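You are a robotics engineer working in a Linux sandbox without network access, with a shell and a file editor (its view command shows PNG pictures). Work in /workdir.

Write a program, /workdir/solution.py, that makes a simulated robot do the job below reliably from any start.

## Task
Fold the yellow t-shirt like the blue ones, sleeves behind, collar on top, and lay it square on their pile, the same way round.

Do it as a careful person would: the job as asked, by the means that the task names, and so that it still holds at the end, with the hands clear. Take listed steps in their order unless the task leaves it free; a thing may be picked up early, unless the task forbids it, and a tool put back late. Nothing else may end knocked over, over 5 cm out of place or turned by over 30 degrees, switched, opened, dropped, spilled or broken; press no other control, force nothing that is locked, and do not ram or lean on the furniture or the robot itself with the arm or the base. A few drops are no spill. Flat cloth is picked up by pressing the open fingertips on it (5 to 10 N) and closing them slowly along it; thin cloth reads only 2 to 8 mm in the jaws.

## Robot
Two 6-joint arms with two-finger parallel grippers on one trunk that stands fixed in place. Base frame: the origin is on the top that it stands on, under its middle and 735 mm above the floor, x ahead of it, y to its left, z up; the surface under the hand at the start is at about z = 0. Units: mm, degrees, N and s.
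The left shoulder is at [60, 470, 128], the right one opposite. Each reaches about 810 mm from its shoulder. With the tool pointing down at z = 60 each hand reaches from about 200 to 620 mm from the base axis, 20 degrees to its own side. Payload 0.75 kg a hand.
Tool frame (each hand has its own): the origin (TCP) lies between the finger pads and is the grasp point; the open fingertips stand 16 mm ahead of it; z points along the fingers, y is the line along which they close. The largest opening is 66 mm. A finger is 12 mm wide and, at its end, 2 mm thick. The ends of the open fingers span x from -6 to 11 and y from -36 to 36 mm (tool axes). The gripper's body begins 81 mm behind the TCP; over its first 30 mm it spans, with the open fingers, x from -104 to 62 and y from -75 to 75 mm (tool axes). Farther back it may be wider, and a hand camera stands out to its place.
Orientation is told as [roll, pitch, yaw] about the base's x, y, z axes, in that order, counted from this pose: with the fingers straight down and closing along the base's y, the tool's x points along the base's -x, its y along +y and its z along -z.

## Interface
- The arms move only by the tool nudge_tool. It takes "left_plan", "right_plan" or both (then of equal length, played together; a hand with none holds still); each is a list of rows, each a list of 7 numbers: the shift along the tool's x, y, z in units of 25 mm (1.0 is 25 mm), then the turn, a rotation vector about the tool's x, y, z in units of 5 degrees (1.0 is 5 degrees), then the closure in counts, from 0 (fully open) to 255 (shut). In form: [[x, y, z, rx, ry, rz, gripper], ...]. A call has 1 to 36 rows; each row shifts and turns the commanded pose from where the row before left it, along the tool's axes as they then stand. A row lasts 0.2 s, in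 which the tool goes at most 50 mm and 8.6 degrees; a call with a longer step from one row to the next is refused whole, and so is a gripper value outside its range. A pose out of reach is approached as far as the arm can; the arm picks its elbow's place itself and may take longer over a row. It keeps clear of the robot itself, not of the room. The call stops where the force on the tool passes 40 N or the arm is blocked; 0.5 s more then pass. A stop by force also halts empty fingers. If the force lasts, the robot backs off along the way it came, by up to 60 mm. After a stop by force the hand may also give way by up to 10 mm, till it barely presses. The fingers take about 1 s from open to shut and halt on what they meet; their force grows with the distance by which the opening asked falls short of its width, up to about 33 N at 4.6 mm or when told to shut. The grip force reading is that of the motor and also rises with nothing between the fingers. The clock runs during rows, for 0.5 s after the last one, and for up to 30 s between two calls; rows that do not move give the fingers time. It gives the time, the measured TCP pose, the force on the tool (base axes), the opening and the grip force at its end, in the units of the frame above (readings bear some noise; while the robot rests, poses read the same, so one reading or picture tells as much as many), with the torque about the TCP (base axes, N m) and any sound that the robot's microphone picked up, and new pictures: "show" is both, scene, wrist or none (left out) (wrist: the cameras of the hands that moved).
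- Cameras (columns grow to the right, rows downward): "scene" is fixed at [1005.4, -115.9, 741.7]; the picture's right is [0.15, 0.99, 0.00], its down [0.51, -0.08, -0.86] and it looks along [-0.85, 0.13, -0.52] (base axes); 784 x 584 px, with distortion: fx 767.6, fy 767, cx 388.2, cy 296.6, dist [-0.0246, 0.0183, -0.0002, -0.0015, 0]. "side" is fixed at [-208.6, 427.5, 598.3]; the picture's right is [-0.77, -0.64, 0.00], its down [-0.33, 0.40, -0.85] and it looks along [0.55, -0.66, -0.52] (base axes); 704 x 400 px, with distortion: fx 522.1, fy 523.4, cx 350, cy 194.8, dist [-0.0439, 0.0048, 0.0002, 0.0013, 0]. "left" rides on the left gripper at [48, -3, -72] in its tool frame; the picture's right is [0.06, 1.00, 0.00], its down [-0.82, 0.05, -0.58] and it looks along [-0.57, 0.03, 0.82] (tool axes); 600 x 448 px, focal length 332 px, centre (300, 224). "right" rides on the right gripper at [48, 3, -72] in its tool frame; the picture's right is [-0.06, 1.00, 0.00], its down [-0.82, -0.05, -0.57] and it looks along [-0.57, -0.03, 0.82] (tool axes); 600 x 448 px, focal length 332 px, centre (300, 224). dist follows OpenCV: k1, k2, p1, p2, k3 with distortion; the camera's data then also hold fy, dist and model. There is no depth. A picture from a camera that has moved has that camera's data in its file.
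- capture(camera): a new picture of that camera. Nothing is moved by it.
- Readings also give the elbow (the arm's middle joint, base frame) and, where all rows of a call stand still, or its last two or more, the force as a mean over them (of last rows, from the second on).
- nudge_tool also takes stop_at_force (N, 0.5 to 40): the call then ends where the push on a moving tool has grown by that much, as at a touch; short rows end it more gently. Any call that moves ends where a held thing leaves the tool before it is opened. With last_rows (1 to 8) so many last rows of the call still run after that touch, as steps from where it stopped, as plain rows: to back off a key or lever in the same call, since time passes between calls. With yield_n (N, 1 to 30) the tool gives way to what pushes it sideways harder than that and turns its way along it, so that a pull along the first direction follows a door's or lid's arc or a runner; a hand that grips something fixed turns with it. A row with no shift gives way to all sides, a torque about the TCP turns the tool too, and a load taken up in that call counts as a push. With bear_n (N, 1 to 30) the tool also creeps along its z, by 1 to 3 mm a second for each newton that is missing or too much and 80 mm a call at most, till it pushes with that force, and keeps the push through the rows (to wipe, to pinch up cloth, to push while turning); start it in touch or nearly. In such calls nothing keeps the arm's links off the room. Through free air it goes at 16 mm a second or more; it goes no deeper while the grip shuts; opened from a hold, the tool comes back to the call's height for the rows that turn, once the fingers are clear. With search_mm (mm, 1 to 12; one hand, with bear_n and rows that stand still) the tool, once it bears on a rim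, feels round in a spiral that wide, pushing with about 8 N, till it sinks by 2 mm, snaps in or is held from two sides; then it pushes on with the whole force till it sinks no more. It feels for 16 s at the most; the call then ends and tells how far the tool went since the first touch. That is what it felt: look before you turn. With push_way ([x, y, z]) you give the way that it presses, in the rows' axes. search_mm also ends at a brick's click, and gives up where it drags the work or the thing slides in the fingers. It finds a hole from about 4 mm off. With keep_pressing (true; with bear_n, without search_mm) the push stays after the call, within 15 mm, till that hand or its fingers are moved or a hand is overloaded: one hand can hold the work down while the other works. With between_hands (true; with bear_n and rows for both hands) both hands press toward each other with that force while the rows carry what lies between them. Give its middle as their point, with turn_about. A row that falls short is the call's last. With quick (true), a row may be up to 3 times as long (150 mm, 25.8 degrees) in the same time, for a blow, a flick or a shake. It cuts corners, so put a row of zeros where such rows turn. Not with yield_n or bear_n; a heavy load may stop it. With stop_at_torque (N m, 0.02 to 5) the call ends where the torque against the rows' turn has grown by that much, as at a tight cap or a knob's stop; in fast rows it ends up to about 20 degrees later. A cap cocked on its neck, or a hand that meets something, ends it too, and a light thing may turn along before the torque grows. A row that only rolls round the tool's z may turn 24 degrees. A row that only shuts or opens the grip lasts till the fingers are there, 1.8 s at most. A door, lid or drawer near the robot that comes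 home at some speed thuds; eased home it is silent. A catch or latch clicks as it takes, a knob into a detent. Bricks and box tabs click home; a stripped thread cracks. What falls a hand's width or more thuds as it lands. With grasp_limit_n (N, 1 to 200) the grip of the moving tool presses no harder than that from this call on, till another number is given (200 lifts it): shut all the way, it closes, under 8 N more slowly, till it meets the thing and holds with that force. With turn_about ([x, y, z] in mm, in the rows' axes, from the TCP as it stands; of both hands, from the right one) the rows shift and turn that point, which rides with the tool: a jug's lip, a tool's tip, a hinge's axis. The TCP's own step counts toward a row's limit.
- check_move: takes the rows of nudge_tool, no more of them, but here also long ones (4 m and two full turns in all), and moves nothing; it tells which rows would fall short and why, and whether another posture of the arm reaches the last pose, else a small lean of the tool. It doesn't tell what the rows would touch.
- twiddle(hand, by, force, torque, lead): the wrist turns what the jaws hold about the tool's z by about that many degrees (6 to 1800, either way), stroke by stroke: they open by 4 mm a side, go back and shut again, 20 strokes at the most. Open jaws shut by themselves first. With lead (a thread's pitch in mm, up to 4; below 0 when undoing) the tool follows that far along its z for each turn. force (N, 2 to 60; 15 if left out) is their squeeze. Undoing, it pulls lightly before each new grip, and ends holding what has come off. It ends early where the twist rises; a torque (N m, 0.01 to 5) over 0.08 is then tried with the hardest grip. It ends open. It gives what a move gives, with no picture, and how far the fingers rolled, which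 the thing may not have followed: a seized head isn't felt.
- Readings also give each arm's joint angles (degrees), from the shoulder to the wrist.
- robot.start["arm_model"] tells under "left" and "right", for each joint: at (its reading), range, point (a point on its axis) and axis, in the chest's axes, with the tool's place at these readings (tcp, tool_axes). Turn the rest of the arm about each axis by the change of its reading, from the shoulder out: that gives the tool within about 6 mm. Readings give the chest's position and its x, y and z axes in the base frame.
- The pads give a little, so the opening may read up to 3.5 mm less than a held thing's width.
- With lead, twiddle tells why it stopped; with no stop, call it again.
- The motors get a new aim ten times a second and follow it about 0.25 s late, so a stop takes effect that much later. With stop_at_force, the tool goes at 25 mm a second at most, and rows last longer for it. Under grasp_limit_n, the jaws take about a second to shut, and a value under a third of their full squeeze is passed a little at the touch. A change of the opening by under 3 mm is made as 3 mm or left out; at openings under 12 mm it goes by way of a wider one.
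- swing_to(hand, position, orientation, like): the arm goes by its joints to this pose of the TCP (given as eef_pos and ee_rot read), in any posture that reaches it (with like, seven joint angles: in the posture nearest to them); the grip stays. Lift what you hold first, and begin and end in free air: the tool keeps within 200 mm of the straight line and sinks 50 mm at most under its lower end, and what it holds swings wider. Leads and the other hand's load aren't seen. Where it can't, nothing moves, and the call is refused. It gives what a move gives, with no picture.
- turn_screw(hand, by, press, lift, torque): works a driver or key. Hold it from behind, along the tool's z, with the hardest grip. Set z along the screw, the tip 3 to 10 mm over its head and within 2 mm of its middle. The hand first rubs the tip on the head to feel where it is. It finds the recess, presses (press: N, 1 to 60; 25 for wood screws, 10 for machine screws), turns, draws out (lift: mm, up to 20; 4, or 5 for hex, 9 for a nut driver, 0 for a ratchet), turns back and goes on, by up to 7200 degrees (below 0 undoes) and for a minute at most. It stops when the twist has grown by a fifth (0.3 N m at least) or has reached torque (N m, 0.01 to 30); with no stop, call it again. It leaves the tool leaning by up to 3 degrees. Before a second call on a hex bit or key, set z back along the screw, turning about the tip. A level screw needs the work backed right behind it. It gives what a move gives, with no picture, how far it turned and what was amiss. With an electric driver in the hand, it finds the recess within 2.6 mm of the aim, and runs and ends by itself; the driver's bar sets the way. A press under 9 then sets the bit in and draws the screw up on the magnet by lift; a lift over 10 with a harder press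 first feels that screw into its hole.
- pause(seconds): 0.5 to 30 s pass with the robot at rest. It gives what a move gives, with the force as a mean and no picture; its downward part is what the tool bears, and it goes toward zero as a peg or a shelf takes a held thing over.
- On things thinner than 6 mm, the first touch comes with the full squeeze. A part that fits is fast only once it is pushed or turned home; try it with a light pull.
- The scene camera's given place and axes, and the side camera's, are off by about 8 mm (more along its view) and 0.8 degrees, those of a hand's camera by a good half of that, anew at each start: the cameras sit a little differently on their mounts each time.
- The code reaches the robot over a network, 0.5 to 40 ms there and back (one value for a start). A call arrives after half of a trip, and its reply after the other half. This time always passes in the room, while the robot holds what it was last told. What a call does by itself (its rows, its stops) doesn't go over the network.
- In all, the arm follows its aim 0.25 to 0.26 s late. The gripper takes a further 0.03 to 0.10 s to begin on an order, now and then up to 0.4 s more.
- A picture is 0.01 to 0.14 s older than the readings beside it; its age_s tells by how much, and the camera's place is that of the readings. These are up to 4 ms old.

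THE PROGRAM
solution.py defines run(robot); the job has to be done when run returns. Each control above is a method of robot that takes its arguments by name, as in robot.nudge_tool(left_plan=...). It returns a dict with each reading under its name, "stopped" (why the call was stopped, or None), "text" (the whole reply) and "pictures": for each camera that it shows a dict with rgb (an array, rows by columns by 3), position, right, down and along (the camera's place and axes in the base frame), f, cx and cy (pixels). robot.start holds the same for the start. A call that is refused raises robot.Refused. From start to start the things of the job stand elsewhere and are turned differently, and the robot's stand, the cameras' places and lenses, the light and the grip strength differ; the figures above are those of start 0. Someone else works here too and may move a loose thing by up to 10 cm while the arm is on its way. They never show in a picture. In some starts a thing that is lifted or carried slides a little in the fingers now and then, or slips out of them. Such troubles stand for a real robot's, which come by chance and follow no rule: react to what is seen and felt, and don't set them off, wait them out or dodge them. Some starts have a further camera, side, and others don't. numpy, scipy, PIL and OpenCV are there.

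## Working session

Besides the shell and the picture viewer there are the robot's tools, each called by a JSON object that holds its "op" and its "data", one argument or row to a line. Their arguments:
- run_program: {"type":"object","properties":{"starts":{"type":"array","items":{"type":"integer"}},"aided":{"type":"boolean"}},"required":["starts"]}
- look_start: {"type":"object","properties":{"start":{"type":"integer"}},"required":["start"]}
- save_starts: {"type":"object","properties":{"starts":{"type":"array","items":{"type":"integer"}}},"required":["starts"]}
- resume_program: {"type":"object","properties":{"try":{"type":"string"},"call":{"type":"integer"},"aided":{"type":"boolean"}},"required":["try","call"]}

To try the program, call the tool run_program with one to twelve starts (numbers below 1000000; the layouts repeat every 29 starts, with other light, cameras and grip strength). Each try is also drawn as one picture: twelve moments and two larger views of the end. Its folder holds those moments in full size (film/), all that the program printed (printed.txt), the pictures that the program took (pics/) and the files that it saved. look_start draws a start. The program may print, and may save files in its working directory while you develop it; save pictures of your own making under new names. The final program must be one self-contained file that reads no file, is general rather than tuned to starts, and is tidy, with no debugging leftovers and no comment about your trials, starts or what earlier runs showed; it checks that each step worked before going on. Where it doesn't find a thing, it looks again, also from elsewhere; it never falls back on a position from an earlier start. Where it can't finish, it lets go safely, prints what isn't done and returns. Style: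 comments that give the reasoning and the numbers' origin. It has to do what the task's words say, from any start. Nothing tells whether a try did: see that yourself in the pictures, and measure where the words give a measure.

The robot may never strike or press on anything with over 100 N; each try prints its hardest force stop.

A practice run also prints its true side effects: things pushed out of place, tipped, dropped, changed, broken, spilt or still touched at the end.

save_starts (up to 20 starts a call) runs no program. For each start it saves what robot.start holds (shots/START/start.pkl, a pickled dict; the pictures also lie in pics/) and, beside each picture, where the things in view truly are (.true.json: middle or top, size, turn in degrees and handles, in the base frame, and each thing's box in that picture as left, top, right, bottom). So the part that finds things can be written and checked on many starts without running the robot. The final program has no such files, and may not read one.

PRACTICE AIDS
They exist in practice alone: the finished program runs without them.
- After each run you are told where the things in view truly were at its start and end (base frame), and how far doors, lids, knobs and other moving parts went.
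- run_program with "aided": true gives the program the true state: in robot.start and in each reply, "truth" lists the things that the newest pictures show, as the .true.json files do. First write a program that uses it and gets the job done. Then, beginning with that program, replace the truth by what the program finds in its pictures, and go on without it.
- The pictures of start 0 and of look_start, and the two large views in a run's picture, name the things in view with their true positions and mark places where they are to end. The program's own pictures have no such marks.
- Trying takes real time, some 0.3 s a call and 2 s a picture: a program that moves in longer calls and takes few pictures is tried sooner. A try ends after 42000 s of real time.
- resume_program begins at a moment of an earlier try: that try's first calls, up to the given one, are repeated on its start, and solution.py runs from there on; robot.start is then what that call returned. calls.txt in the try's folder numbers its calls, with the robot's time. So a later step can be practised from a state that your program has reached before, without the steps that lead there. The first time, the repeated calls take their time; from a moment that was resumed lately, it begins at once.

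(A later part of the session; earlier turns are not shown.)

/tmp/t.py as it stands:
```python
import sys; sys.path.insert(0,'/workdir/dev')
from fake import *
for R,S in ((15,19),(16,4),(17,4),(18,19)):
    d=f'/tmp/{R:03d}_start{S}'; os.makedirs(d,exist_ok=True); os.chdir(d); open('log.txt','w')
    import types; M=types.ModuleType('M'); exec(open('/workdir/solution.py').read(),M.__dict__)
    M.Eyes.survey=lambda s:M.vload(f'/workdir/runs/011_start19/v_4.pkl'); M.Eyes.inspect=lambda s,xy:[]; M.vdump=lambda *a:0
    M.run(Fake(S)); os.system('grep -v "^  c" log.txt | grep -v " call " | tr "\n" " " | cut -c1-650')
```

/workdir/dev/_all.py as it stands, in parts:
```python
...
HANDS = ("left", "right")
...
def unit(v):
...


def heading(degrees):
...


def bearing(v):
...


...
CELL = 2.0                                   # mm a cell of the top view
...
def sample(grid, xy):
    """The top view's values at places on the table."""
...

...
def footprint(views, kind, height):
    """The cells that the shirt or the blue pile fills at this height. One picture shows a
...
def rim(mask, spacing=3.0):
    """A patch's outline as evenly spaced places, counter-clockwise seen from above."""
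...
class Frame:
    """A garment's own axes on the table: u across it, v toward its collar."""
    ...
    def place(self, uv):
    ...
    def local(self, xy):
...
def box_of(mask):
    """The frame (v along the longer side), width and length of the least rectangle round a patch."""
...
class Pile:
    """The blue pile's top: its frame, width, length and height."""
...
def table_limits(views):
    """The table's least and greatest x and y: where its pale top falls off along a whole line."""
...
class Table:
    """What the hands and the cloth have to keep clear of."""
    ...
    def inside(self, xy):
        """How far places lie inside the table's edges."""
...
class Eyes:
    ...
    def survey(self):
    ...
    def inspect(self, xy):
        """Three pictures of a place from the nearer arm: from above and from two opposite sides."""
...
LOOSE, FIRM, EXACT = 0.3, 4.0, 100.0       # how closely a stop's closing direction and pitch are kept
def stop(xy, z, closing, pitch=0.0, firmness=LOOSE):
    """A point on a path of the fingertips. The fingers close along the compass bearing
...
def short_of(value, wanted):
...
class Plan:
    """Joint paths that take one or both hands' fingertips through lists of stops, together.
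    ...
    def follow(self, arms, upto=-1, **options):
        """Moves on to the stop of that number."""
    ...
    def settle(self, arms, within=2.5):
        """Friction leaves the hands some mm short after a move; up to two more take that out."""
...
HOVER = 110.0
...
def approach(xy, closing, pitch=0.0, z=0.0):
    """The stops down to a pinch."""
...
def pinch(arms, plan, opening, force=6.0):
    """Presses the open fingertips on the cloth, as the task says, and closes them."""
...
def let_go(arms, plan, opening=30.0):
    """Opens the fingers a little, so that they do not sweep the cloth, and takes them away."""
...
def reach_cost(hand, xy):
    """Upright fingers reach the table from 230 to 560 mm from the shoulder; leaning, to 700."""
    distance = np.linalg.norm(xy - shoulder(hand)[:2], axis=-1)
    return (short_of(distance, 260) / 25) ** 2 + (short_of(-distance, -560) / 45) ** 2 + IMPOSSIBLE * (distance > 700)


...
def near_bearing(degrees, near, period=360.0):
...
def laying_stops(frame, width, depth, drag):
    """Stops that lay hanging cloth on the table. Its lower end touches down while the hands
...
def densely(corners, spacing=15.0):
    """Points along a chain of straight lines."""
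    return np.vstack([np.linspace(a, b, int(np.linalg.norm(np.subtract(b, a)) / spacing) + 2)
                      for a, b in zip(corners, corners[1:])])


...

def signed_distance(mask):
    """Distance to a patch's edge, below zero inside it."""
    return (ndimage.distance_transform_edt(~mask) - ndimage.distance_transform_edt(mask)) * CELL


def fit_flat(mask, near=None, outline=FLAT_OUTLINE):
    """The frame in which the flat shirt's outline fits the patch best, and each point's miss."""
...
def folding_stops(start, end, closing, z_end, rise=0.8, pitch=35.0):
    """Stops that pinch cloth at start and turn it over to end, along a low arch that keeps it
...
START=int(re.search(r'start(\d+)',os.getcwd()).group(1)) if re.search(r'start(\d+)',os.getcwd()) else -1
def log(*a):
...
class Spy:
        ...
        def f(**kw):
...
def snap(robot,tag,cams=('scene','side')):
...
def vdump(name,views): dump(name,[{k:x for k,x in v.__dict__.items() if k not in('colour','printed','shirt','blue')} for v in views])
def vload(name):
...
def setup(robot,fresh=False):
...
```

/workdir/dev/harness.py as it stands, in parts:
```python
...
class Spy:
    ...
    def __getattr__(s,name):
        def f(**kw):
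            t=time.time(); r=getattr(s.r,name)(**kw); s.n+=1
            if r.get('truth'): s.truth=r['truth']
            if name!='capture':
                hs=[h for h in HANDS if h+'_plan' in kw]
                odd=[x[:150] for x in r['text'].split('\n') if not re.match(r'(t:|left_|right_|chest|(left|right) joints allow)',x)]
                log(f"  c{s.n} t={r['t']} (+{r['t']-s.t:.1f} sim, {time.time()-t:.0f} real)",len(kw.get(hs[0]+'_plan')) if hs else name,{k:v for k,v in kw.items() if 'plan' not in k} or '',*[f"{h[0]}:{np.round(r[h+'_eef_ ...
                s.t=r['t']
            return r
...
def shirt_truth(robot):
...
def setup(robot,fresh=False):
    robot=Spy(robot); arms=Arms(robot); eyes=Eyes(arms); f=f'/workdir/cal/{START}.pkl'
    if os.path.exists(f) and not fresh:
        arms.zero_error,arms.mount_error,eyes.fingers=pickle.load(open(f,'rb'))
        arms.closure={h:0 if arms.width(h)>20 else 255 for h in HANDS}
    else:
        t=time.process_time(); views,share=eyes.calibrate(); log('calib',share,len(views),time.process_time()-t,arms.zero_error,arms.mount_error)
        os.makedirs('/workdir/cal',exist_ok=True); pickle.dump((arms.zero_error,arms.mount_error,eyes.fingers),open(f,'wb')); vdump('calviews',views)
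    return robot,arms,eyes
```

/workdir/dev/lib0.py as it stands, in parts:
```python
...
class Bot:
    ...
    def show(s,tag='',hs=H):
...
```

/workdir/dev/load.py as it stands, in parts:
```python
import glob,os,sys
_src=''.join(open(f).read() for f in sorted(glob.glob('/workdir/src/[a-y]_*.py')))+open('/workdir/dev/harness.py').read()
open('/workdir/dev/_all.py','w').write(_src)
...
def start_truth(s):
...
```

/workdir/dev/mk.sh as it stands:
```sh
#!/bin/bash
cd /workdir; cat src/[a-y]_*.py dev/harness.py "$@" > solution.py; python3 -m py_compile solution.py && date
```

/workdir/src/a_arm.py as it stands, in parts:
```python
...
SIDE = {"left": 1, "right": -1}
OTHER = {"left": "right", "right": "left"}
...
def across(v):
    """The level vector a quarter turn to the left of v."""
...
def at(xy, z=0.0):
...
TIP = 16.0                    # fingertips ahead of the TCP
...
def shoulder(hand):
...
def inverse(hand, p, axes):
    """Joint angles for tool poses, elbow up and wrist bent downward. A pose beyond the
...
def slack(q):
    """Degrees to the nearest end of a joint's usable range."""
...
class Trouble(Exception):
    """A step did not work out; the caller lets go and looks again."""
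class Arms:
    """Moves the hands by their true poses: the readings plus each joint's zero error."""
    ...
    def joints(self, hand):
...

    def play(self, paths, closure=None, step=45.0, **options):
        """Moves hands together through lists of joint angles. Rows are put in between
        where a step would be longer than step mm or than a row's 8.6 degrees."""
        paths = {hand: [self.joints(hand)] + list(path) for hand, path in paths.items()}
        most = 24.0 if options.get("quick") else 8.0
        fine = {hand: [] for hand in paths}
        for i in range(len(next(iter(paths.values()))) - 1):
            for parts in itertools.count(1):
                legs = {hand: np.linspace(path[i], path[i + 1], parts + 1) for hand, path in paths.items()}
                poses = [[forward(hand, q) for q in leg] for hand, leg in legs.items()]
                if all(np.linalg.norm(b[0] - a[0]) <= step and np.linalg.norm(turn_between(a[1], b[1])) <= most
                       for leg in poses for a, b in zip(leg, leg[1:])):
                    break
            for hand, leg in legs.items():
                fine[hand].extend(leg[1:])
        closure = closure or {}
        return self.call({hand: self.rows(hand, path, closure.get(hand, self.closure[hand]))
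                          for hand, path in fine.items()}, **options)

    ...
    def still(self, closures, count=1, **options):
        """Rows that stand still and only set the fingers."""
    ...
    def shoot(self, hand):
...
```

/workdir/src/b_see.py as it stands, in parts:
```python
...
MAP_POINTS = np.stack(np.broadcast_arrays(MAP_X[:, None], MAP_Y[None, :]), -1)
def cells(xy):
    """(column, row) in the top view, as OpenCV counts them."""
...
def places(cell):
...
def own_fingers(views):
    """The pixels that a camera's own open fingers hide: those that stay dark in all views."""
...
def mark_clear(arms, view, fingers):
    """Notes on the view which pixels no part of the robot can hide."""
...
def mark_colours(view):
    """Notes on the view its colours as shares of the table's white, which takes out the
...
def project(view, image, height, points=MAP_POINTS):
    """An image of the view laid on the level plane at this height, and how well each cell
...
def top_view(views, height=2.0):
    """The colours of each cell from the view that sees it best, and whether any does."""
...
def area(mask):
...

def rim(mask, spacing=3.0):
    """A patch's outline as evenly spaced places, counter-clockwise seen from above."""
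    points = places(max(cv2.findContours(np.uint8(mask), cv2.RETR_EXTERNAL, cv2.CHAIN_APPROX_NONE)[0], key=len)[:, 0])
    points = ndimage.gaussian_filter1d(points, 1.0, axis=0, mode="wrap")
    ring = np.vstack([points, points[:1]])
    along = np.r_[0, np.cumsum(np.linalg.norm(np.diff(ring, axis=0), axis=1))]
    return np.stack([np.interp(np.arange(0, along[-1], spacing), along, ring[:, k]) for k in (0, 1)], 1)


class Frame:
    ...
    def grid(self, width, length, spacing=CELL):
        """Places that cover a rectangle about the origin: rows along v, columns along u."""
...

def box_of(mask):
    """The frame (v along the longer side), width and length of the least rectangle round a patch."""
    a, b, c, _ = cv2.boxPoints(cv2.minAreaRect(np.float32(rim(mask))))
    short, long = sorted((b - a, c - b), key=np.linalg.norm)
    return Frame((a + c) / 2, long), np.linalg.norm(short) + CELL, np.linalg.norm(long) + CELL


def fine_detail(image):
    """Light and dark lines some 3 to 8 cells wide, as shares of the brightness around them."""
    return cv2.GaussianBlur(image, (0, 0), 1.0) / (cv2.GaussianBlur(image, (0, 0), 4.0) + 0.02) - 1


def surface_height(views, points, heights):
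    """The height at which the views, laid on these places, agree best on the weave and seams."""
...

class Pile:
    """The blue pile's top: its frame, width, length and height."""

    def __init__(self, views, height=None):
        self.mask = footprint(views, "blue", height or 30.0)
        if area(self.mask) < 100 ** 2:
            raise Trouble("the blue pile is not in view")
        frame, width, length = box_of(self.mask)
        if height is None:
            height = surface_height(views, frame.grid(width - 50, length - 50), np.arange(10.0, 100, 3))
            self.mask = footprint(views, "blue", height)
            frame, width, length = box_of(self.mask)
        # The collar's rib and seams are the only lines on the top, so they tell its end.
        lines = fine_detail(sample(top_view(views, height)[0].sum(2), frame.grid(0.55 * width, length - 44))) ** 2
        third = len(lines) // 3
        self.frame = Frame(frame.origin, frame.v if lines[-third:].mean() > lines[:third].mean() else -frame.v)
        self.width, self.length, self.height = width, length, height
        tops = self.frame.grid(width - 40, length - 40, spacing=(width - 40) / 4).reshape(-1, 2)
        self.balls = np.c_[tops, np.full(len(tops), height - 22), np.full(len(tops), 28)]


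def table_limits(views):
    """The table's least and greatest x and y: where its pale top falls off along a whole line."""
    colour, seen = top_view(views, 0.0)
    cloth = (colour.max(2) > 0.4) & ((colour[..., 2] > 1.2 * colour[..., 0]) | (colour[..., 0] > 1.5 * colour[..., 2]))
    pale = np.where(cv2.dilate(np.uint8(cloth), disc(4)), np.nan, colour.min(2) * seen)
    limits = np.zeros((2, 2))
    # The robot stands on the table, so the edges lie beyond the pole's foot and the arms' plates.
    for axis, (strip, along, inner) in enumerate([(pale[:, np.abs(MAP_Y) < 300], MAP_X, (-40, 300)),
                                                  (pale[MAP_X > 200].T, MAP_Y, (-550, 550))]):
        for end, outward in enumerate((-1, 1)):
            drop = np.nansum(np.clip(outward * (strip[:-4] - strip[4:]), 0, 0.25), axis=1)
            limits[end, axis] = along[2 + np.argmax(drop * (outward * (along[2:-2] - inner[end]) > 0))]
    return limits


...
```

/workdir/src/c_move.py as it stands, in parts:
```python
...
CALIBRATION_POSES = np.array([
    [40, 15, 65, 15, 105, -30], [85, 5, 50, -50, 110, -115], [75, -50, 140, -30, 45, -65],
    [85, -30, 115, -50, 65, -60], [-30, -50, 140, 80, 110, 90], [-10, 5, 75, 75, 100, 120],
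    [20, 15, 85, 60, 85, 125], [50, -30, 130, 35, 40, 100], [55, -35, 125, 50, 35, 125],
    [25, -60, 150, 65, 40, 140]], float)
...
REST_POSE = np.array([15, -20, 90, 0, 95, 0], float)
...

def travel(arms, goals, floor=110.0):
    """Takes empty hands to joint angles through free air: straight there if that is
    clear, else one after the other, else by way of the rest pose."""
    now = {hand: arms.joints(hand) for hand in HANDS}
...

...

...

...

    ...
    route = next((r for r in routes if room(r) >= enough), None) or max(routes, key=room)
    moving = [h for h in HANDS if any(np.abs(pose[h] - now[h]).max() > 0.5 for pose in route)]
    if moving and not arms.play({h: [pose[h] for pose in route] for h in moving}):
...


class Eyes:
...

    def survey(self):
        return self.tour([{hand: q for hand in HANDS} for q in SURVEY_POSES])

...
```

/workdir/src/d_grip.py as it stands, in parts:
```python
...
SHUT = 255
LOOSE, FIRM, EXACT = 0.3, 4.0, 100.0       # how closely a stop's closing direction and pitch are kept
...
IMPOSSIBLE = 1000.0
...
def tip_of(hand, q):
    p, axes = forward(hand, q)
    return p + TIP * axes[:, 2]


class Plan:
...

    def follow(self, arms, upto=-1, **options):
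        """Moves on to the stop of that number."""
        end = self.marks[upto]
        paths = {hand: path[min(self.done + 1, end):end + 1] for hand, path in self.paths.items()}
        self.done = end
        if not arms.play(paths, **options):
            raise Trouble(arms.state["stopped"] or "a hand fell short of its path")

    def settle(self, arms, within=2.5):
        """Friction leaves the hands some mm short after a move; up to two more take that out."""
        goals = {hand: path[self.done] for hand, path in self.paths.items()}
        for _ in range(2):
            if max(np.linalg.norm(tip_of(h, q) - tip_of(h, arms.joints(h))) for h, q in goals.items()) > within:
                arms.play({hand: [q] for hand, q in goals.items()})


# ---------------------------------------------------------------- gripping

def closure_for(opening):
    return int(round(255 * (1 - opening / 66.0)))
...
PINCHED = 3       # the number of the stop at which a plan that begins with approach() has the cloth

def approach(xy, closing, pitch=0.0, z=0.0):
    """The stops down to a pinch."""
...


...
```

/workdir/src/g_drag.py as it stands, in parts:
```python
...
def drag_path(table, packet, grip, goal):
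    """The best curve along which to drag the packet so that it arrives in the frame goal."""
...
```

View /workdir/view/a.jpg

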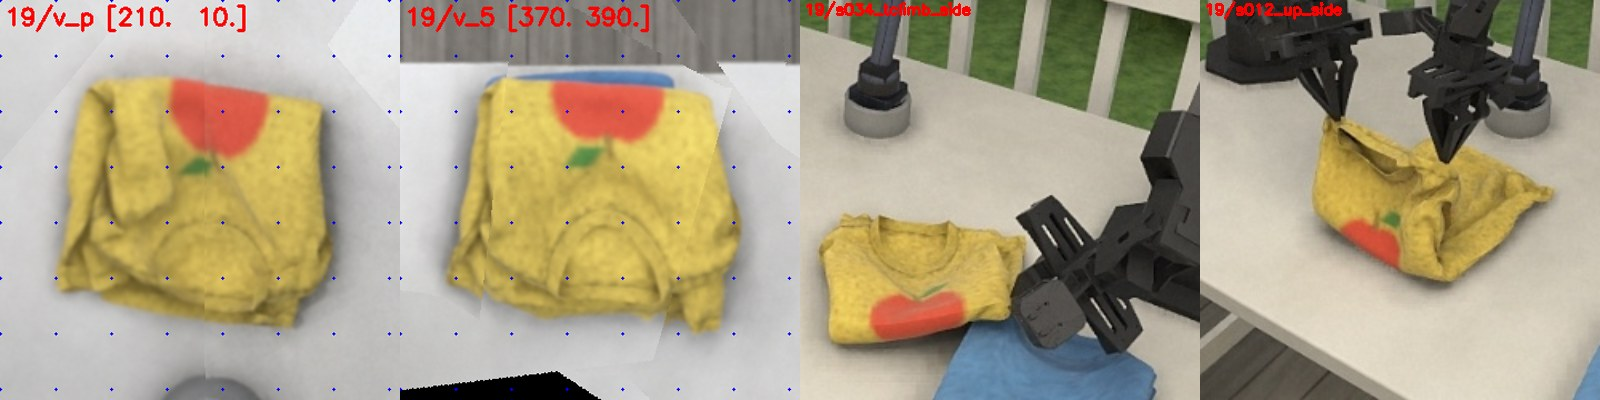

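```bash
cd /workdir && cat >> src/g_drag.py <<'E'


def run_up_spot(table, forward, grips):
    """Where to lay the packet (v within 40 degrees of forward) so that both hands reach its fold edge
    and the drag to the pile can run nearly straight."""
    goal, best = table.pile.frame, (np.inf,)
    centres = np.stack(np.meshgrid(np.arange(120, 560, 15), np.arange(-300, 301, 15)), -1).reshape(-1, 1, 2)
    for direction in bearing(forward) + np.arange(-40, 41, 10):
        frame = Frame((0, 0), heading(direction))
        cloth = centres + frame.place([(u, v) for u in (-95, 0, 95) for v in (-115, 0, 115, 150)])
        cost = (short_of(sample(table.room, cloth).min(1), 25) / 8) ** 2 + (short_of(table.inside(cloth).min(1), 25) / 8) ** 2
        for side in (-1, 1):
            held = centres + frame.place([(side * 80, -110), (side * 80, 140)])
            cost += reach_cost("left" if side * frame.u[1] > 0 else "right", held) @ [1, 0.3]
            cost += (short_of(sample(table.free, held).min(1), 70) / 15) ** 2
        for grip in grips:
            way = goal.place(grip) - centres[:, 0] - frame.place(grip)
            bends = [near_bearing(bearing(way.T) - bearing(f.place(grip) - f.origin), 0) for f in (frame, goal)]
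            total = cost + (bends[0] / 25) ** 2 + (bends[1] / 12) ** 2 + np.linalg.norm(way, axis=1) / 200
            best = min(best, (total.min(), Frame(centres[total.argmin(), 0], frame.v)), key=lambda option: option[0])
    return best
E
cat > dev/e10.py <<'E'
import traceback
RUN=int(os.path.basename(os.getcwd())[:3]) if os.path.basename(os.getcwd())[:3].isdigit() else 15
#      hem pitch, hem short, flip pitch, grips, lift, pinch pitch
VAR={17:(8,30,12,[-107],30,20),18:(0,30,0,[-60],40,20)}
def look(robot,eyes,tag):
    views=eyes.survey(); vdump('v_'+tag,views); snap(robot,tag,()); return views
def best_plan(table,ways,spacing=25):
    ps=[Plan(dict(zip(hs,ways)),table,spacing=spacing) for hs in itertools.permutations(HANDS,len(ways))]
    p=min(ps,key=lambda p:p.cost); log('plans',[round(q.cost) for q in ps]); return p
def job(robot,arms,eyes):
    hp,short,fp,gv,lift,pp=VAR[RUN]; log(VAR[RUN])
    v0=vload(f'/workdir/runs/011_start{START}/v_0.pkl'); pile=Pile(v0); table=Table(table_limits(v0),pile)
    views=vload(f'/workdir/runs/011_start{START}/v_32.pkl'); m=footprint(views,'shirt',5); B,w,l=box_of(m)
    v=B.v*np.sign(B.v[0])*np.sign(table.pile.frame.origin[1]); F=Frame(B.origin-v*l/2,v); L=F.local(rim(m)); log('strip',w,l)
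    M=L[L[:,1]>300]; mid=(M[:,0].max()+M[:,0].min())/2; ways=[]
    cs=[L[np.argmax(L@[side,-1.2])]+[-side*12,6] for side in (-1,1)]; half=(cs[1][0]-cs[0][0])/2
    for side,p in zip((-1,1),cs):
        way=folding_stops(F.place(p),F.place((mid+side*half,l-short-10)),bearing(F.v),22)
        ways.append(approach(F.place(p),bearing(F.v),hp,2)+way[4:])
    p=best_plan(table,ways,35)
    log('pinch',pinch(arms,p,38)); p.follow(arms,-3); p.settle(arms,4); let_go(arms,p,24)
    m=footprint(look(robot,eyes,'h'),'shirt',12); L=F.local(rim(m)); log('packet',np.ptp(L,axis=0))
    grips=[np.array([s*80,v*0.9]) for s in (-1,1) for v in gv]
    c,K=run_up_spot(table,-F.v,grips); log('spot',c,K.origin,bearing(K.v))
    cs=[L[np.argmax(L@[side,-1.2])]+[-side*12,4] for side in (-1,1)]; w=np.linalg.norm(cs[1]-cs[0])+4; D=np.ptp(L[:,1])-15; cl=bearing(F.v)
    lay=Frame(K.place((0,-D/2+5)),-K.v); lay=Frame(lay.origin,K.v); S={}; mid=F.place((cs[0]+cs[1])/2)
    for side,p in zip((-1,1),cs):
        h='left' if side*F.u[1]>0 else 'right'
        S[h]=approach(F.place(p),cl,fp,3)+[stop(F.place(p+[0,45]),100,cl,0,1.),stop(F.place(p+[0,D*0.7]),D+35,cl)]
        for st in laying_stops(lay,w,D,35):
            s=st[h].copy(); flip=round((s[3]-cl)/180)%2; s[3]=near_bearing(s[3],cl,180); s[4]*=-1 if flip else 1; s[2]+=10*(s[2]<20); S[h].append(s)
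    p=Plan(S,table,spacing=30); log('plans',p.cost)
    log('pinch',pinch(arms,p,44)); p.follow(arms,6); snap(robot,'hang',('side','scene')); p.follow(arms,-3); let_go(arms,p,24)
    m=footprint(look(robot,eyes,'p'),'shirt',12); B,w,l=box_of(m); K=Frame(B.origin,K.v); L=K.local(rim(m)); log('packet',np.ptp(L,axis=0)); opts=[]
    for gs in (-1,1):
      for v in gv:
        n=unit([gs,-1]) if v<-100 else np.array([gs,0.])
        edge=L[np.argmax(L@n)] if v<-100 else L[np.argmin(np.linalg.norm(L-[gs*110,v],axis=1))]
        opts.append((*drag_path(table,K,edge-n*12,pile.frame),n))
    c,path,turned,n=min(opts,key=lambda o:o[0]); log('drag',c,path[::5].tolist(),turned[::5],bearing(pile.frame.v))
    cl=bearing(K.origin-K.place(n)); way=approach(path[0],cl,pp,5); H=pile.height; near=ndimage.distance_transform_edt(~pile.mask)*CELL
    for xy,t in list(zip(path,turned))[2::2]:
        way.append(stop(xy,np.interp(sample(near,xy),[30,130],[H+lift,25]),cl+t-turned[0],40,1.))
    cl=way[-1][3]; way[-1]=stop(path[-1],H+18,cl,40,FIRM); b=path[-1]-heading(cl)*25; way+=[stop(b,H+45,cl,40,1.),stop(b,H+HOVER,cl,30)]
    p=best_plan(table,[way],30); h=list(p.paths)[0]
    log('pinch',pinch(arms,p,50))
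    p.follow(arms,-3); p.settle(arms,4); let_go(arms,p,30)
    vdump('v_5',eyes.inspect(pile.frame.origin)); snap(robot,'end',('side','scene'))
def run(robot):
    robot,arms,eyes=setup(robot)
    try: job(robot,arms,eyes)
    except Exception: log(traceback.format_exc())
E
bash dev/mk.sh dev/e10.py; sed -i 's/((15,19),(16,4),(17,4),(18,19))/((17,4),(18,19))/' /tmp/t.py; python /tmp/t.py
```

```text
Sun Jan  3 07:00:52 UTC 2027
(8, 30, 12, [-107], 30, 20) strip 193.99995 435.0091 plans [211, 18381] pinch {'left': 3.0, 'right': 3.0} packet [200.  212.8] spot 13.162612940271178 [120. 195.] -180.0 plans 54.501038206517336 pinch {'right': 3.0, 'left': 3.0} packet [200.  212.8] drag 241.02949839166726 [[466.8271624990958, 82.98127734416289], [391.7455312364731, 190.97092057617297], [313.518734405954, 303.84614759487556], [255.14622244944778, 405.9361864394082], [239.62744580886402, 481.57026514890913], [289.96185492611215, 515.0776117625163], [429.1489002431014, 490.7874543193675]] [-180.  -140.9 -119.1 -113.7 -119.3 -139.5 -188. ] 144.74147102936266 plans [18, 119341] p
(0, 30, 0, [-60], 40, 20) strip 193.89926 429.37097 plans [74, 19129] pinch {'right': 3.0, 'left': 3.0} packet [202.7 212.9] spot 2.086194408207178 [240.  75.] -171.75774392737316 plans 28.811016741832553 pinch {'left': 3.0, 'right': 3.0} packet [219.  225.4] drag 8.006539954937187 [[441.412918626071, 92.12390960030527], [404.41130345907743, 152.89466584813943], [353.9317337510156, 221.4966019822213], [310.5970790717486, 293.12569405684104], [295.03020899113983, 362.97791812628896], [327.8539930790525, 426.24925024485503], [429.69130090534975, 478.1356664668298]] [-171.8 -152.2 -134.3 -125.8 -128.6 -144.5 -176.1] -177.40560676437872 plans [12
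```

{"op": "resume_program", "data": {
  "try": "011_start4",
  "call": 91,
  "aided": true
}}

```text
start 4: the program ran to its end; ended at 181 s after 3 calls; force stops 0; side effects: none; picture: runs/017_start4/film.png
truly, at the start (base frame, mm): yellow t-shirt middle [321.0, 76.0, 31.0], its own corners (two of the hem, then the upper outer ends) [[354.0, 82.0, 8.0], [330.0, 93.0, 1.0], [280.0, 172.0, 1.0], [328.0, -27.0, 2.0]], the middle of its top edge [274.0, 68.0, 2.0], 22% lying open; folded blue t-shirt middle [321.0, 482.0, 31.0], turned 55.0 degrees; folded blue t-shirt middle [320.0, 485.0, 10.0], turned 54.0 degrees
truly, at the end (base frame, mm): yellow t-shirt middle [289.0, 7.0, 8.0], its own corners (two of the hem, then the upper outer ends) [[69.0, -38.0, 20.0], [85.0, 71.0, 6.0], [411.0, -8.0, 15.0], [402.0, 9.0, 36.0]], the middle of its top edge [485.0, 11.0, 2.0], 54% lying open
```

{"op": "resume_program", "data": {
  "try": "011_start19",
  "call": 93,
  "aided": true
}}

```text
start 19: the program ran to its end; ended at 272 s after 61 calls; force stops 1, the hardest at 44 N; side effects: none; picture: runs/018_start19/film.png
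truly, at the start (base frame, mm): yellow t-shirt middle [313.0, 55.0, 31.0], its own corners (two of the hem, then the upper outer ends) [[343.0, 70.0, 8.0], [317.0, 74.0, 1.0], [245.0, 134.0, 1.0], [352.0, -41.0, 2.0]], the middle of its top edge [272.0, 33.0, 2.0], 22% lying open; folded blue t-shirt middle [380.0, 393.0, 31.0], turned 91.0 degrees; folded blue t-shirt middle [377.0, 396.0, 10.0], turned 90.0 degrees
truly, at the end (base frame, mm): yellow t-shirt middle [391.0, 389.0, 52.0], its own corners (two of the hem, then the upper outer ends) [[339.0, 284.0, 15.0], [311.0, 485.0, 43.0], [344.0, 375.0, 57.0], [330.0, 382.0, 45.0]], the middle of its top edge [259.0, 392.0, 44.0], 33% lying open; folded blue t-shirt middle [381.0, 396.0, 31.0], turned 91.0 degrees; folded blue t-shirt middle [377.0, 396.0, 10.0], turned 90.0 degrees
```

```bash
cd /workdir; for r in runs/01[78]_*; do grep -v "^  c" $r/log.txt | grep -E "pinch |plans|Trouble|Error|packet|spot|drag" | grep -v call | cut -c1-70 | tr '\n' ';'; echo; done; rm view/*.jpg; python dev/show.py 400 4 $(for r in runs/01[78]_*; do echo $r/v_h.pkl:360:15 "$r/s*hang_side.jpg" $r/v_p.pkl:360:15 $r/v_5.pkl:360:55; done)
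```

```text
plans [211, 18381];    raise Trouble(arms.state["stopped"] or "a hand fell short of its p;<run_path>.Trouble: a hand fell short of its path;
plans [74, 19129];pinch {'right': 2.8, 'left': 3.1};packet [197.1 217.8];spot 2.086194408207178 [240.  75.] -171.75774392737316;plans 29.230251643858605;pinch {'right': 5.9, 'left': 6.8};packet [217.9 239.2];drag 1.8245249248467632 [[285.3566623353947, 174.12395073819607], [292;plans [7, 69102];pinch {'left': 5.9};
```

View /workdir/view/a.jpg

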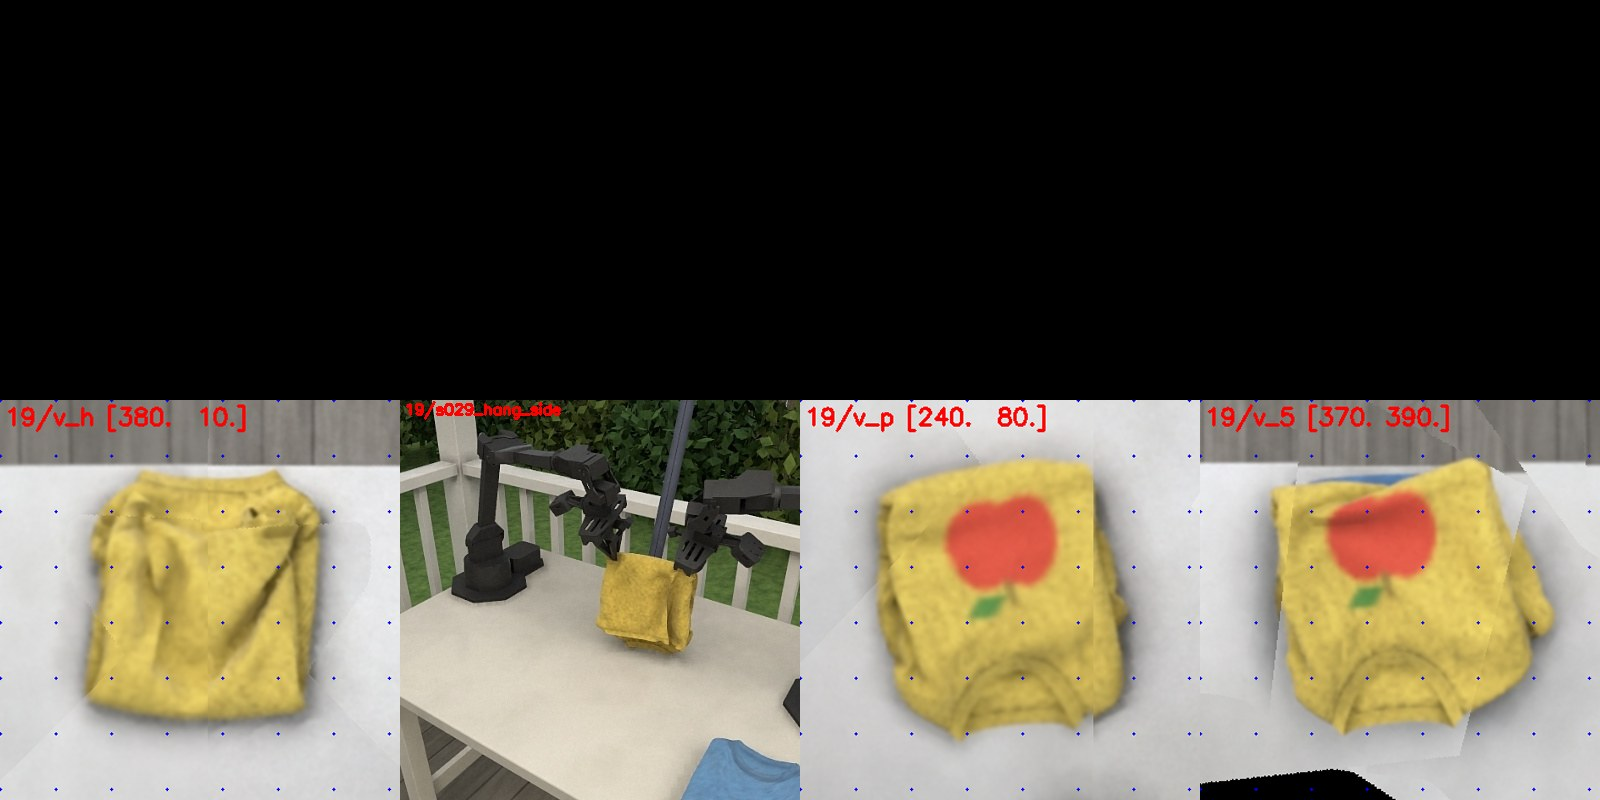

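```bash
cd /workdir && grep "^  c" runs/017_start4/log.txt | cut -c1-330; grep -B5 -A2 "limit" runs/018_start19/log.txt | cut -c1-260; grep -A14 "^drag" runs/018_start19/log.txt | cut -c1-130 | tail -13
```

```text
  c1 t=178.8 (+178.8 sim, 6 real) 36  l:[108, 92, 127] F[1, -1, 4] w65.7 r:[82, -52, 141] F[0, 2, 4] w66.0 
  c2 t=179.7 (+0.9 sim, 1 real) 2  l:[92, 94, 115] F[0, -1, 5] w65.7 r:[67, -53, 130] F[0, 1, 5] w66.0 
  c3 t=181.3 (+1.6 sim, 1 real) 4  l:[84, 97, 41] F[0, 8, 0] w37.8 r:[61, -54, 58] F[1, -1, 2] w38.1 ["right hand out of reach, approached as far as the arm can: row 4 (row 4: the arm would meet the robot's body; short by 4.0 mm and 0.0 degrees)"]
  c42 t=246.6 (+6.8 sim, 4 real) 27  l:[290, 177, 136] F[1, 0, 4] w66.0 r:[337, -392, 339] F[7, 2, 7] w65.7 
  c43 t=247.7 (+1.1 sim, 1 real) 3  l:[285, 178, 61] F[0, -1, 4] w49.9 
  c44 t=248.4 (+0.7 sim, 1 real) 1  l:[288, 179, 37] F[1, -2, 4] w49.9 
  c45 t=249.2 (+0.8 sim, 5 real) 1  l:[290, 178, 28] F[1, -1, 4] w49.9 
  c46 t=250.1 (+0.9 sim, 8 real) 2 {'bear_n': 6.0} l:[290, 178, 25] F[-1, 6, 16] w50.5 
  c47 t=251.2 (+1.1 sim, 13 real) 5  l:[290, 176, 23] F[2, -4, 2] w5.9 ['stops so far: 1, the hardest at 44 N', 'stopped in row 4 (left hand): the force on the tool passed its limit at 44 N (the readings are from after the stop); the commanded pose is now the 
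  c48 t=251.9 (+0.7 sim, 9 real) 1 {'bear_n': 6.0} l:[290, 177, 23] F[1, -2, 4] w5.9 ['stops so far: 1, the hardest at 44 N']
pinch {'left': 5.9}
  c42 t=246.6 (+6.8 sim, 4 real) 27  l:[290, 177, 136] F[1, 0, 4] w66.0 r:[337, -392, 339] F[7, 2, 7] w65.7 
  c43 t=247.7 (+1.1 sim, 1 real) 3  l:[285, 178, 61] F[0, -1, 4] w49.9 
  c44 t=248.4 (+0.7 sim, 1 real) 1  l:[288, 179, 37] F[1, -2, 4] w49.9 
  c45 t=249.2 (+0.8 sim, 5 real) 1  l:[290, 178, 28] F[1, -1, 4] w49.9 
  c46 t=250.1 (+0.9 sim, 8 real) 2 {'bear_n': 6.0} l:[290, 178, 25] F[-1, 6, 16] w50.5 
  c47 t=251.2 (+1.1 sim, 13 real) 5  l:[290, 176, 23] F[2, -4, 2] w5.9 ['stops so far: 1, the hardest at 44 N', 'stopped in row 4 
  c48 t=251.9 (+0.7 sim, 9 real) 1 {'bear_n': 6.0} l:[290, 177, 23] F[1, -2, 4] w5.9 ['stops so far: 1, the hardest at 44 N']
pinch {'left': 5.9}
  c49 t=257.1 (+5.2 sim, 58 real) 23  l:[426, 491, 68] F[-8, -4, 1] w5.6 ['stops so far: 1, the hardest at 44 N']
  c50 t=257.8 (+0.7 sim, 8 real) 1  l:[431, 493, 71] F[-10, -5, 0] w5.6 ['stops so far: 1, the hardest at 44 N']
  c51 t=259.4 (+1.6 sim, 18 real) 1  l:[431, 493, 71] F[-2, 1, 0] w29.8 ['stops so far: 1, the hardest at 44 N']
  c52 t=261.0 (+1.6 sim, 13 real) 5  l:[428, 520, 154] F[0, 0, -6] w29.8 ['stops so far: 1, the hardest at 44 N']
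  c53 t=262.1 (+1.1 sim, 1 real) 1  l:[428, 521, 156] F[1, 2, -5] w65.7 ['stops so far: 1, the hardest at 44 N']
```

```bash
cd /workdir && grep -B3 -A1 "can't take" runs/011_start*/log.txt | cut -c1-250 | sed 's/runs.011_//; s/log.txt//'; sed -n 125,132p src/b_see.py; grep -c . runs/011_start11/log.txt; tail -4 runs/011_start11/log.txt | cut -c1-200
```

```text
start0/-  c78 t=134.5 (+2.1 sim, 27 real) 8  l:[549, 78, 21] F[-11, 9, 13] w2.8 
start0/-  c79 t=135.2 (+0.7 sim, 9 real) 1  l:[550, 74, 21] F[-10, 10, 14] w2.8 
start0/-  c80 t=135.9 (+0.7 sim, 8 real) 1  l:[549, 72, 21] F[-5, 8, 14] w2.8 
start0/:  c81 t=138.3 (+2.4 sim, 28 real) 1  l:[552, 73, 22] F[6, -4, 2] w23.2 ["left hand out of reach, approached as far as the arm can: row 1 (row 1: the arm can't take that pose from this posture; short by 0.0 mm and 4.0 degree"]
start0/-  c82 t=140.0 (+1.7 sim, 16 real) 6  l:[514, 48, 72] F[1, -1, -6] w23.6 
--
start10/-  c151 t=273.1 (+0.7 sim, 10 real) 1  r:[155, -213, 67] F[5, -6, 14] w3.7 
start10/-  c152 t=273.8 (+0.7 sim, 10 real) 1  r:[154, -212, 67] F[7, -8, 16] w4.0 
start10/-tlaid call 155 {'own_corners': [[316.0, -193.0, 43.0], [292.0, -347.0, 49.0], [303.0, -262.0, 58.0], [381.0, -198.0, 10.0]], 'neck': [368.0, -274.0, 34.0], 'lies_open': 0.26, 'top_z': 101.0}
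start10/:  c156 t=275.9 (+2.1 sim, 26 real) 1  r:[156, -212, 68] F[0, 3, 1] w30.1 ["right hand out of reach, approached as far as the arm can: row 1 (row 1: the arm can't take that pose from this posture; short by 0.0 mm and 3.0 degre
start10/-  c157 t=277.4 (+1.5 sim, 14 real) 5  r:[116, -212, 145] F[1, 1, -6] w30.4 
    along = np.r_[0, np.cumsum(np.linalg.norm(np.diff(ring, axis=0), axis=1))]
    return np.stack([np.interp(np.arange(0, along[-1], spacing), along, ring[:, k]) for k in (0, 1)], 1)


class Frame:
    """A garment's own axes on the table: u across it, v toward its collar."""

    def __init__(self, origin, forward):
177
  c173 t=284.9 (+4.0 sim, 44 real) 17  l:[217, 227, 367] F[1, 0, -4] w66.0 r:[336, -401, 343] F[-5, -1, -7] w66.0 
  c175 t=286.4 (+1.5 sim, 13 real) 5  l:[286, 356, 370] F[7, 0, 4] w66.0 
  c177 t=292.0 (+5.6 sim, 47 real) 25  l:[341, 509, 366] F[-6, 1, -7] w66.0 
end call 180 {'own_corners': [[179.0, 287.0, 47.0], [177.0, 405.0, 43.0], [246.0, 380.0, 61.0], [164.0, 317.0, 52.0]], 'neck': [209.0, 327.0, 43.0], 'lies_open': 0.26, 'top_z': 93.0}
```

```bash
cd /workdir && cp -r src src_v1 && python - <<'E'
p='src/d_grip.py'; s=open(p).read()
old=s[s.index("    def follow(self"):s.index("    def settle(self")]
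new='''    def follow(self, arms, upto=-1, **options):
        """Moves on to the stop of that number. If cloth slips or a row falls a little short, the
        call ends early; the move then goes on from there, and the next look shows what came of it."""
        end = self.marks[upto]
        for _ in range(4):
            ahead = {hand: path[min(self.done + 1, end):end + 1] for hand, path in self.paths.items()}
            if arms.play(ahead, **options):
                self.done = end
                return
            if arms.met_something():
                break
            misses = np.max([np.linalg.norm(tip_of(hand, path[self.done:end + 1]) - tip_of(hand, arms.joints(hand)), axis=1)
                             for hand, path in self.paths.items()], axis=0)
            self.done += misses.argmin()
            if self.done == end and misses[-1] < 15:
                return
        raise Trouble("a hand could not follow its path")

'''
s=s.replace(old,new).replace("return p + TIP * axes[:, 2]","return p + TIP * axes[..., 2]")
old=s[s.index("def approach("):]
new='''def approach(xy, closing, z=0.0):
    """The stops down to a pinch, with both fingertips level."""
    return [stop(xy, z + up, closing, 0, firmness)
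            for up, firmness in ((HOVER, FIRM), (35, EXACT), (14, EXACT), (3, EXACT))]


def withdrawal(xy, z, closing, pitch, away):
    """The stops at which cloth is let go and the fingers are drawn off it, by away (mm in x and y)."""
    return [stop(xy, z, closing, pitch, FIRM), stop(xy + away, z + 35, closing, pitch, 1.0),
            stop(xy + away, z + HOVER - 10, closing, pitch * 0.6)]


LET_GO = -3       # the number of the stop at which a plan that ends with withdrawal() lets go
EMPTY = 1.0       # mm; shut fingers read less with nothing in them, and about 2 or more with cloth


class Bench:
    """The robot at its table, with what it saw there last."""

    def __init__(self, robot):
        self.arms = Arms(robot)
        self.eyes = Eyes(self.arms)
        self.table = self.mask = self.outline = self.printed = self.height = None

    def get_ready(self):
        views = self.eyes.calibrate() + self.eyes.survey()
        close = self.eyes.inspect(Pile(views).frame.origin)
        self.table = Table(table_limits(views[-4:]), Pile(close))

    def look(self, height=4.0, views=None):
        """Finds the shirt, whose outline lies at this height, and the pile, which may have been moved."""
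        views = views or self.eyes.survey()
        if area(footprint(views, "shirt", height)) < 90 ** 2:
            views = views + self.eyes.tour_round()
        self.mask, self.height = footprint(views, "shirt", height), height
        if area(self.mask) < 90 ** 2:
            raise Trouble("the yellow shirt is not in view")
        self.outline, self.printed = rim(self.mask), footprint(views, "printed", height)
        pile = self.table.pile
        if area(footprint(views, "blue", pile.height)) > 0.9 * area(pile.mask):
            self.table = Table(self.table.limits, Pile(views, pile))

    def face_up(self):
        return area(self.printed) > 35 ** 2

    def plan(self, ways, spacing=25.0):
        """The cheapest way to share one or two lists of stops between the hands."""
        return min((Plan(dict(zip(hands, ways)), self.table, spacing=spacing)
                    for hands in itertools.permutations(HANDS, len(ways))), key=lambda plan: plan.cost)

    def unlike(self, hand, xy):
        """The share of the surroundings of a place that this hand's camera sees otherwise than at
        the last look. Near the outline the cloth's thickness misleads, so that is left out."""
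        view, = self.eyes.mark([self.arms.shoot(hand)])
        seen, quality = project(view, view.shirt, self.height)
        judged = (quality > 0) & (np.linalg.norm(MAP_POINTS - xy, axis=2) < 70) & (np.abs(signed_distance(self.mask)) > 12)
        return ((seen > 0.5) != self.mask)[judged].sum() / max(judged.sum(), 500)

    def pinch(self, plan, opening, force=6.0):
        """Presses the open fingertips on the cloth, as the task says, and closes them."""
        if plan.cost >= IMPOSSIBLE:
            raise Trouble("the shirt is out of reach")
        arms = self.arms
        travel(arms, {hand: plan.paths[hand][0] if hand in plan.paths else REST_POSE for hand in HANDS}, HOVER - 10)
        if max(self.unlike(hand, way[0, :2]) for hand, way in plan.stops.items()) > 0.3:
            raise Trouble("the shirt has been moved")
        ajar = {hand: closure_for(opening) for hand in plan.paths}
        plan.follow(arms, 1, closure=ajar)
        plan.follow(arms, 2)
        plan.settle(arms)
        plan.follow(arms, PINCHED)
        bearing_down = {"bear_n": force} if force else {}
        arms.still(ajar, 2, **bearing_down)
        arms.still({hand: SHUT for hand in ajar}, **bearing_down)
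        if min(arms.width(hand) for hand in ajar) < EMPTY:
            raise Trouble("a pinch came up empty")

    def lay_down(self, plan, opening=22.0):
        """Goes on to the plan's end. The fingers open only a little, so that they do not sweep the cloth."""
        plan.follow(self.arms, LET_GO)
        plan.settle(self.arms, 4.0)
        self.arms.still({hand: closure_for(opening) for hand in plan.paths})
        plan.follow(self.arms)

    def let_go(self):
        """After a trouble: lowers what the hands still hold, opens them and lifts them clear."""
        arms = self.arms

        def level(hands, z):
            goals = {}
            for hand in hands:
                p, axes = arms.pose(hand)
                goal = at(p, z + self.table.pile.height * (sample(self.table.room, p[:2]) < 30))
                if slack(inverse(hand, goal, axes)) > -10:
                    goals[hand] = goal, axes
            return goals and arms.line(goals)

        shut = [hand for hand in HANDS if arms.closure[hand] == SHUT]
        level([hand for hand in shut if arms.pose(hand)[0][2] > 120 and arms.width(hand) >= EMPTY], 80.0)
        if shut:
            arms.still({hand: closure_for(25) for hand in shut})
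        level([hand for hand in HANDS if arms.pose(hand)[0][2] < HOVER], HOVER + TIP)


def tips(arms):
    return {hand: tip_of(hand, arms.joints(hand)) for hand in HANDS}


def pull_taut(arms, widest, force=5.0):
    """Draws the hands apart, in turn, until the cloth between them pulls back. Returns their distance."""
    for hand in itertools.islice(itertools.cycle(HANDS), 8):
        before = tips(arms)
        outward = unit(at(before[hand] - before[OTHER[hand]]))
        way = [float(v) for v in outward @ arms.pose(hand)[1]]
        arms.still({hand: SHUT}, 12, bear_n=force, push_way=way)
        after = tips(arms)
        apart = np.linalg.norm(after["left"] - after["right"])
        if (after[hand] - before[hand]) @ outward < 8 or apart > widest or min(map(arms.width, HANDS)) < EMPTY / 2:
            break
    return apart
'''
s=s.replace(old,new); open(p,'w').write(s)

p='src/a_arm.py'; s=open(p).read()
s=s.replace('''    def play(self, paths''','''    def met_something(self):
        """Whether the last call ended on a force or a blocked arm."""
        return any(word in (self.state["stopped"] or "") for word in ("force", "block"))

    def play(self, paths''')
s=s.replace('''        most = 24.0 if options.get("quick") else 8.0
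''','').replace("<= most","<= 8.0")
open(p,'w').write(s)

p='src/c_move.py'; s=open(p).read()
old=s[s.index("    moving = [h for h"):s.index("    def survey")]
new='''    moving = [h for h in HANDS if arms.closure[h] or any(np.abs(pose[h] - now[h]).max() > 0.5 for pose in route)]
    if moving and not arms.play({h: [pose[h] for pose in route] for h in moving}, {h: 0 for h in moving}):
        # Close to its body the robot bends the rows to keep clear; from there the way is planned anew.
        if arms.met_something() or not retries:
            raise Trouble("an arm was stopped on its way")
        travel(arms, goals, floor, retries - 1)


class Eyes:
    """Takes the hand pictures."""

    def __init__(self, arms):
        self.arms = arms
        self.fingers = {}

    def mark(self, views):
        for hand in HANDS:
            if hand not in self.fingers:
                self.fingers[hand] = own_fingers([v for v in views if v.hand == hand])
        for view in views:
            mark_clear(self.arms, view, self.fingers[view.hand])
            mark_colours(view)
        return views

    def tour(self, poses, cameras=HANDS):
        views = []
        for goals in poses:
            travel(self.arms, goals)
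            views += [self.arms.shoot(hand) for hand in cameras]
        return self.mark(views)

    def tour_round(self):
        return self.tour([{hand: q for hand in HANDS} for q in CALIBRATION_POSES])

    def calibrate(self):
        views = self.tour_round()
        calibrate(self.arms, views)
        return views

'''
s=s.replace(old,new).replace("def travel(arms, goals, floor=110.0):","def travel(arms, goals, floor=110.0, retries=3):").replace('"""Takes empty hands to joint angles through free air:','"""Takes empty hands to joint angles through free air and opens them:')
open(p,'w').write(s)

p='src/b_see.py'; s=open(p).read()
s=s.replace('''def rim(mask''','''def signed_distance(mask):
    """Distance to a patch's edge, below zero inside it."""
    return (ndimage.distance_transform_edt(~mask) - ndimage.distance_transform_edt(mask)) * CELL


def rim(mask''')
old=s[s.index("def box_of"):s.index("def fine_detail")]
new='''class Block:
    """A roughly rectangular patch: its frame (v near forward), the width and length of its core,
    and how far it reaches to -u, -v, +u and +v."""

    def __init__(self, mask, forward=None):
        outline, inner = rim(mask), MAP_POINTS[mask]
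        # Four times their angle is the same for all edges of a rectangle; odd bits cancel out.
        edges = np.radians(bearing((np.roll(outline, -12, axis=0) - outline).T))
        angle = np.angle(np.exp(4j * edges).sum()) / 4
        for _ in range(3):
            off = np.angle(np.exp(4j * (edges - angle))) / 4
            angle += np.average(off, weights=np.exp(-(off / 0.17) ** 2))
        ways = heading(np.degrees(angle) + np.arange(0, 360, 90)).T
        frame = Frame((0, 0), ways[np.argmax(np.std(inner @ ways.T, axis=0) if forward is None else ways @ forward)])
        core = []
        for along in frame.local(inner).T:
            # The core is where the patch is at least half as broad as it mostly is.
            counts, marks = np.histogram(along, np.arange(along.min() - 4, along.max() + 5, 1.0))
            counts = ndimage.gaussian_filter1d(counts.astype(float), 2.0)
            core.append(marks[np.flatnonzero(counts > np.percentile(counts, 70) / 2)[[0, -1]]] + 0.5)
        self.frame = Frame(frame.place(np.mean(core, axis=1)), frame.v)
        self.width, self.length = np.ptp(core, axis=1)
        self.outline = self.frame.local(outline)
        self.reach = np.r_[-self.outline.min(0), self.outline.max(0)]
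        self.fill = area(mask) / np.ptp(self.outline, axis=0).prod()

    def corner(self, side, end):
        return self.outline[np.argmax(self.outline @ [side, 1.2 * end])]


'''
s=s.replace(old,new)
old=s[s.index("class Pile:"):s.index("def table_limits")]
new='''class Pile:
    """The blue pile's top: its frame, width, length and height. earlier: the pile as seen before."""

    def __init__(self, views, earlier=None):
        self.height = earlier.height if earlier else 30.0
        self.mask = footprint(views, "blue", self.height)
        if area(self.mask) < 100 ** 2:
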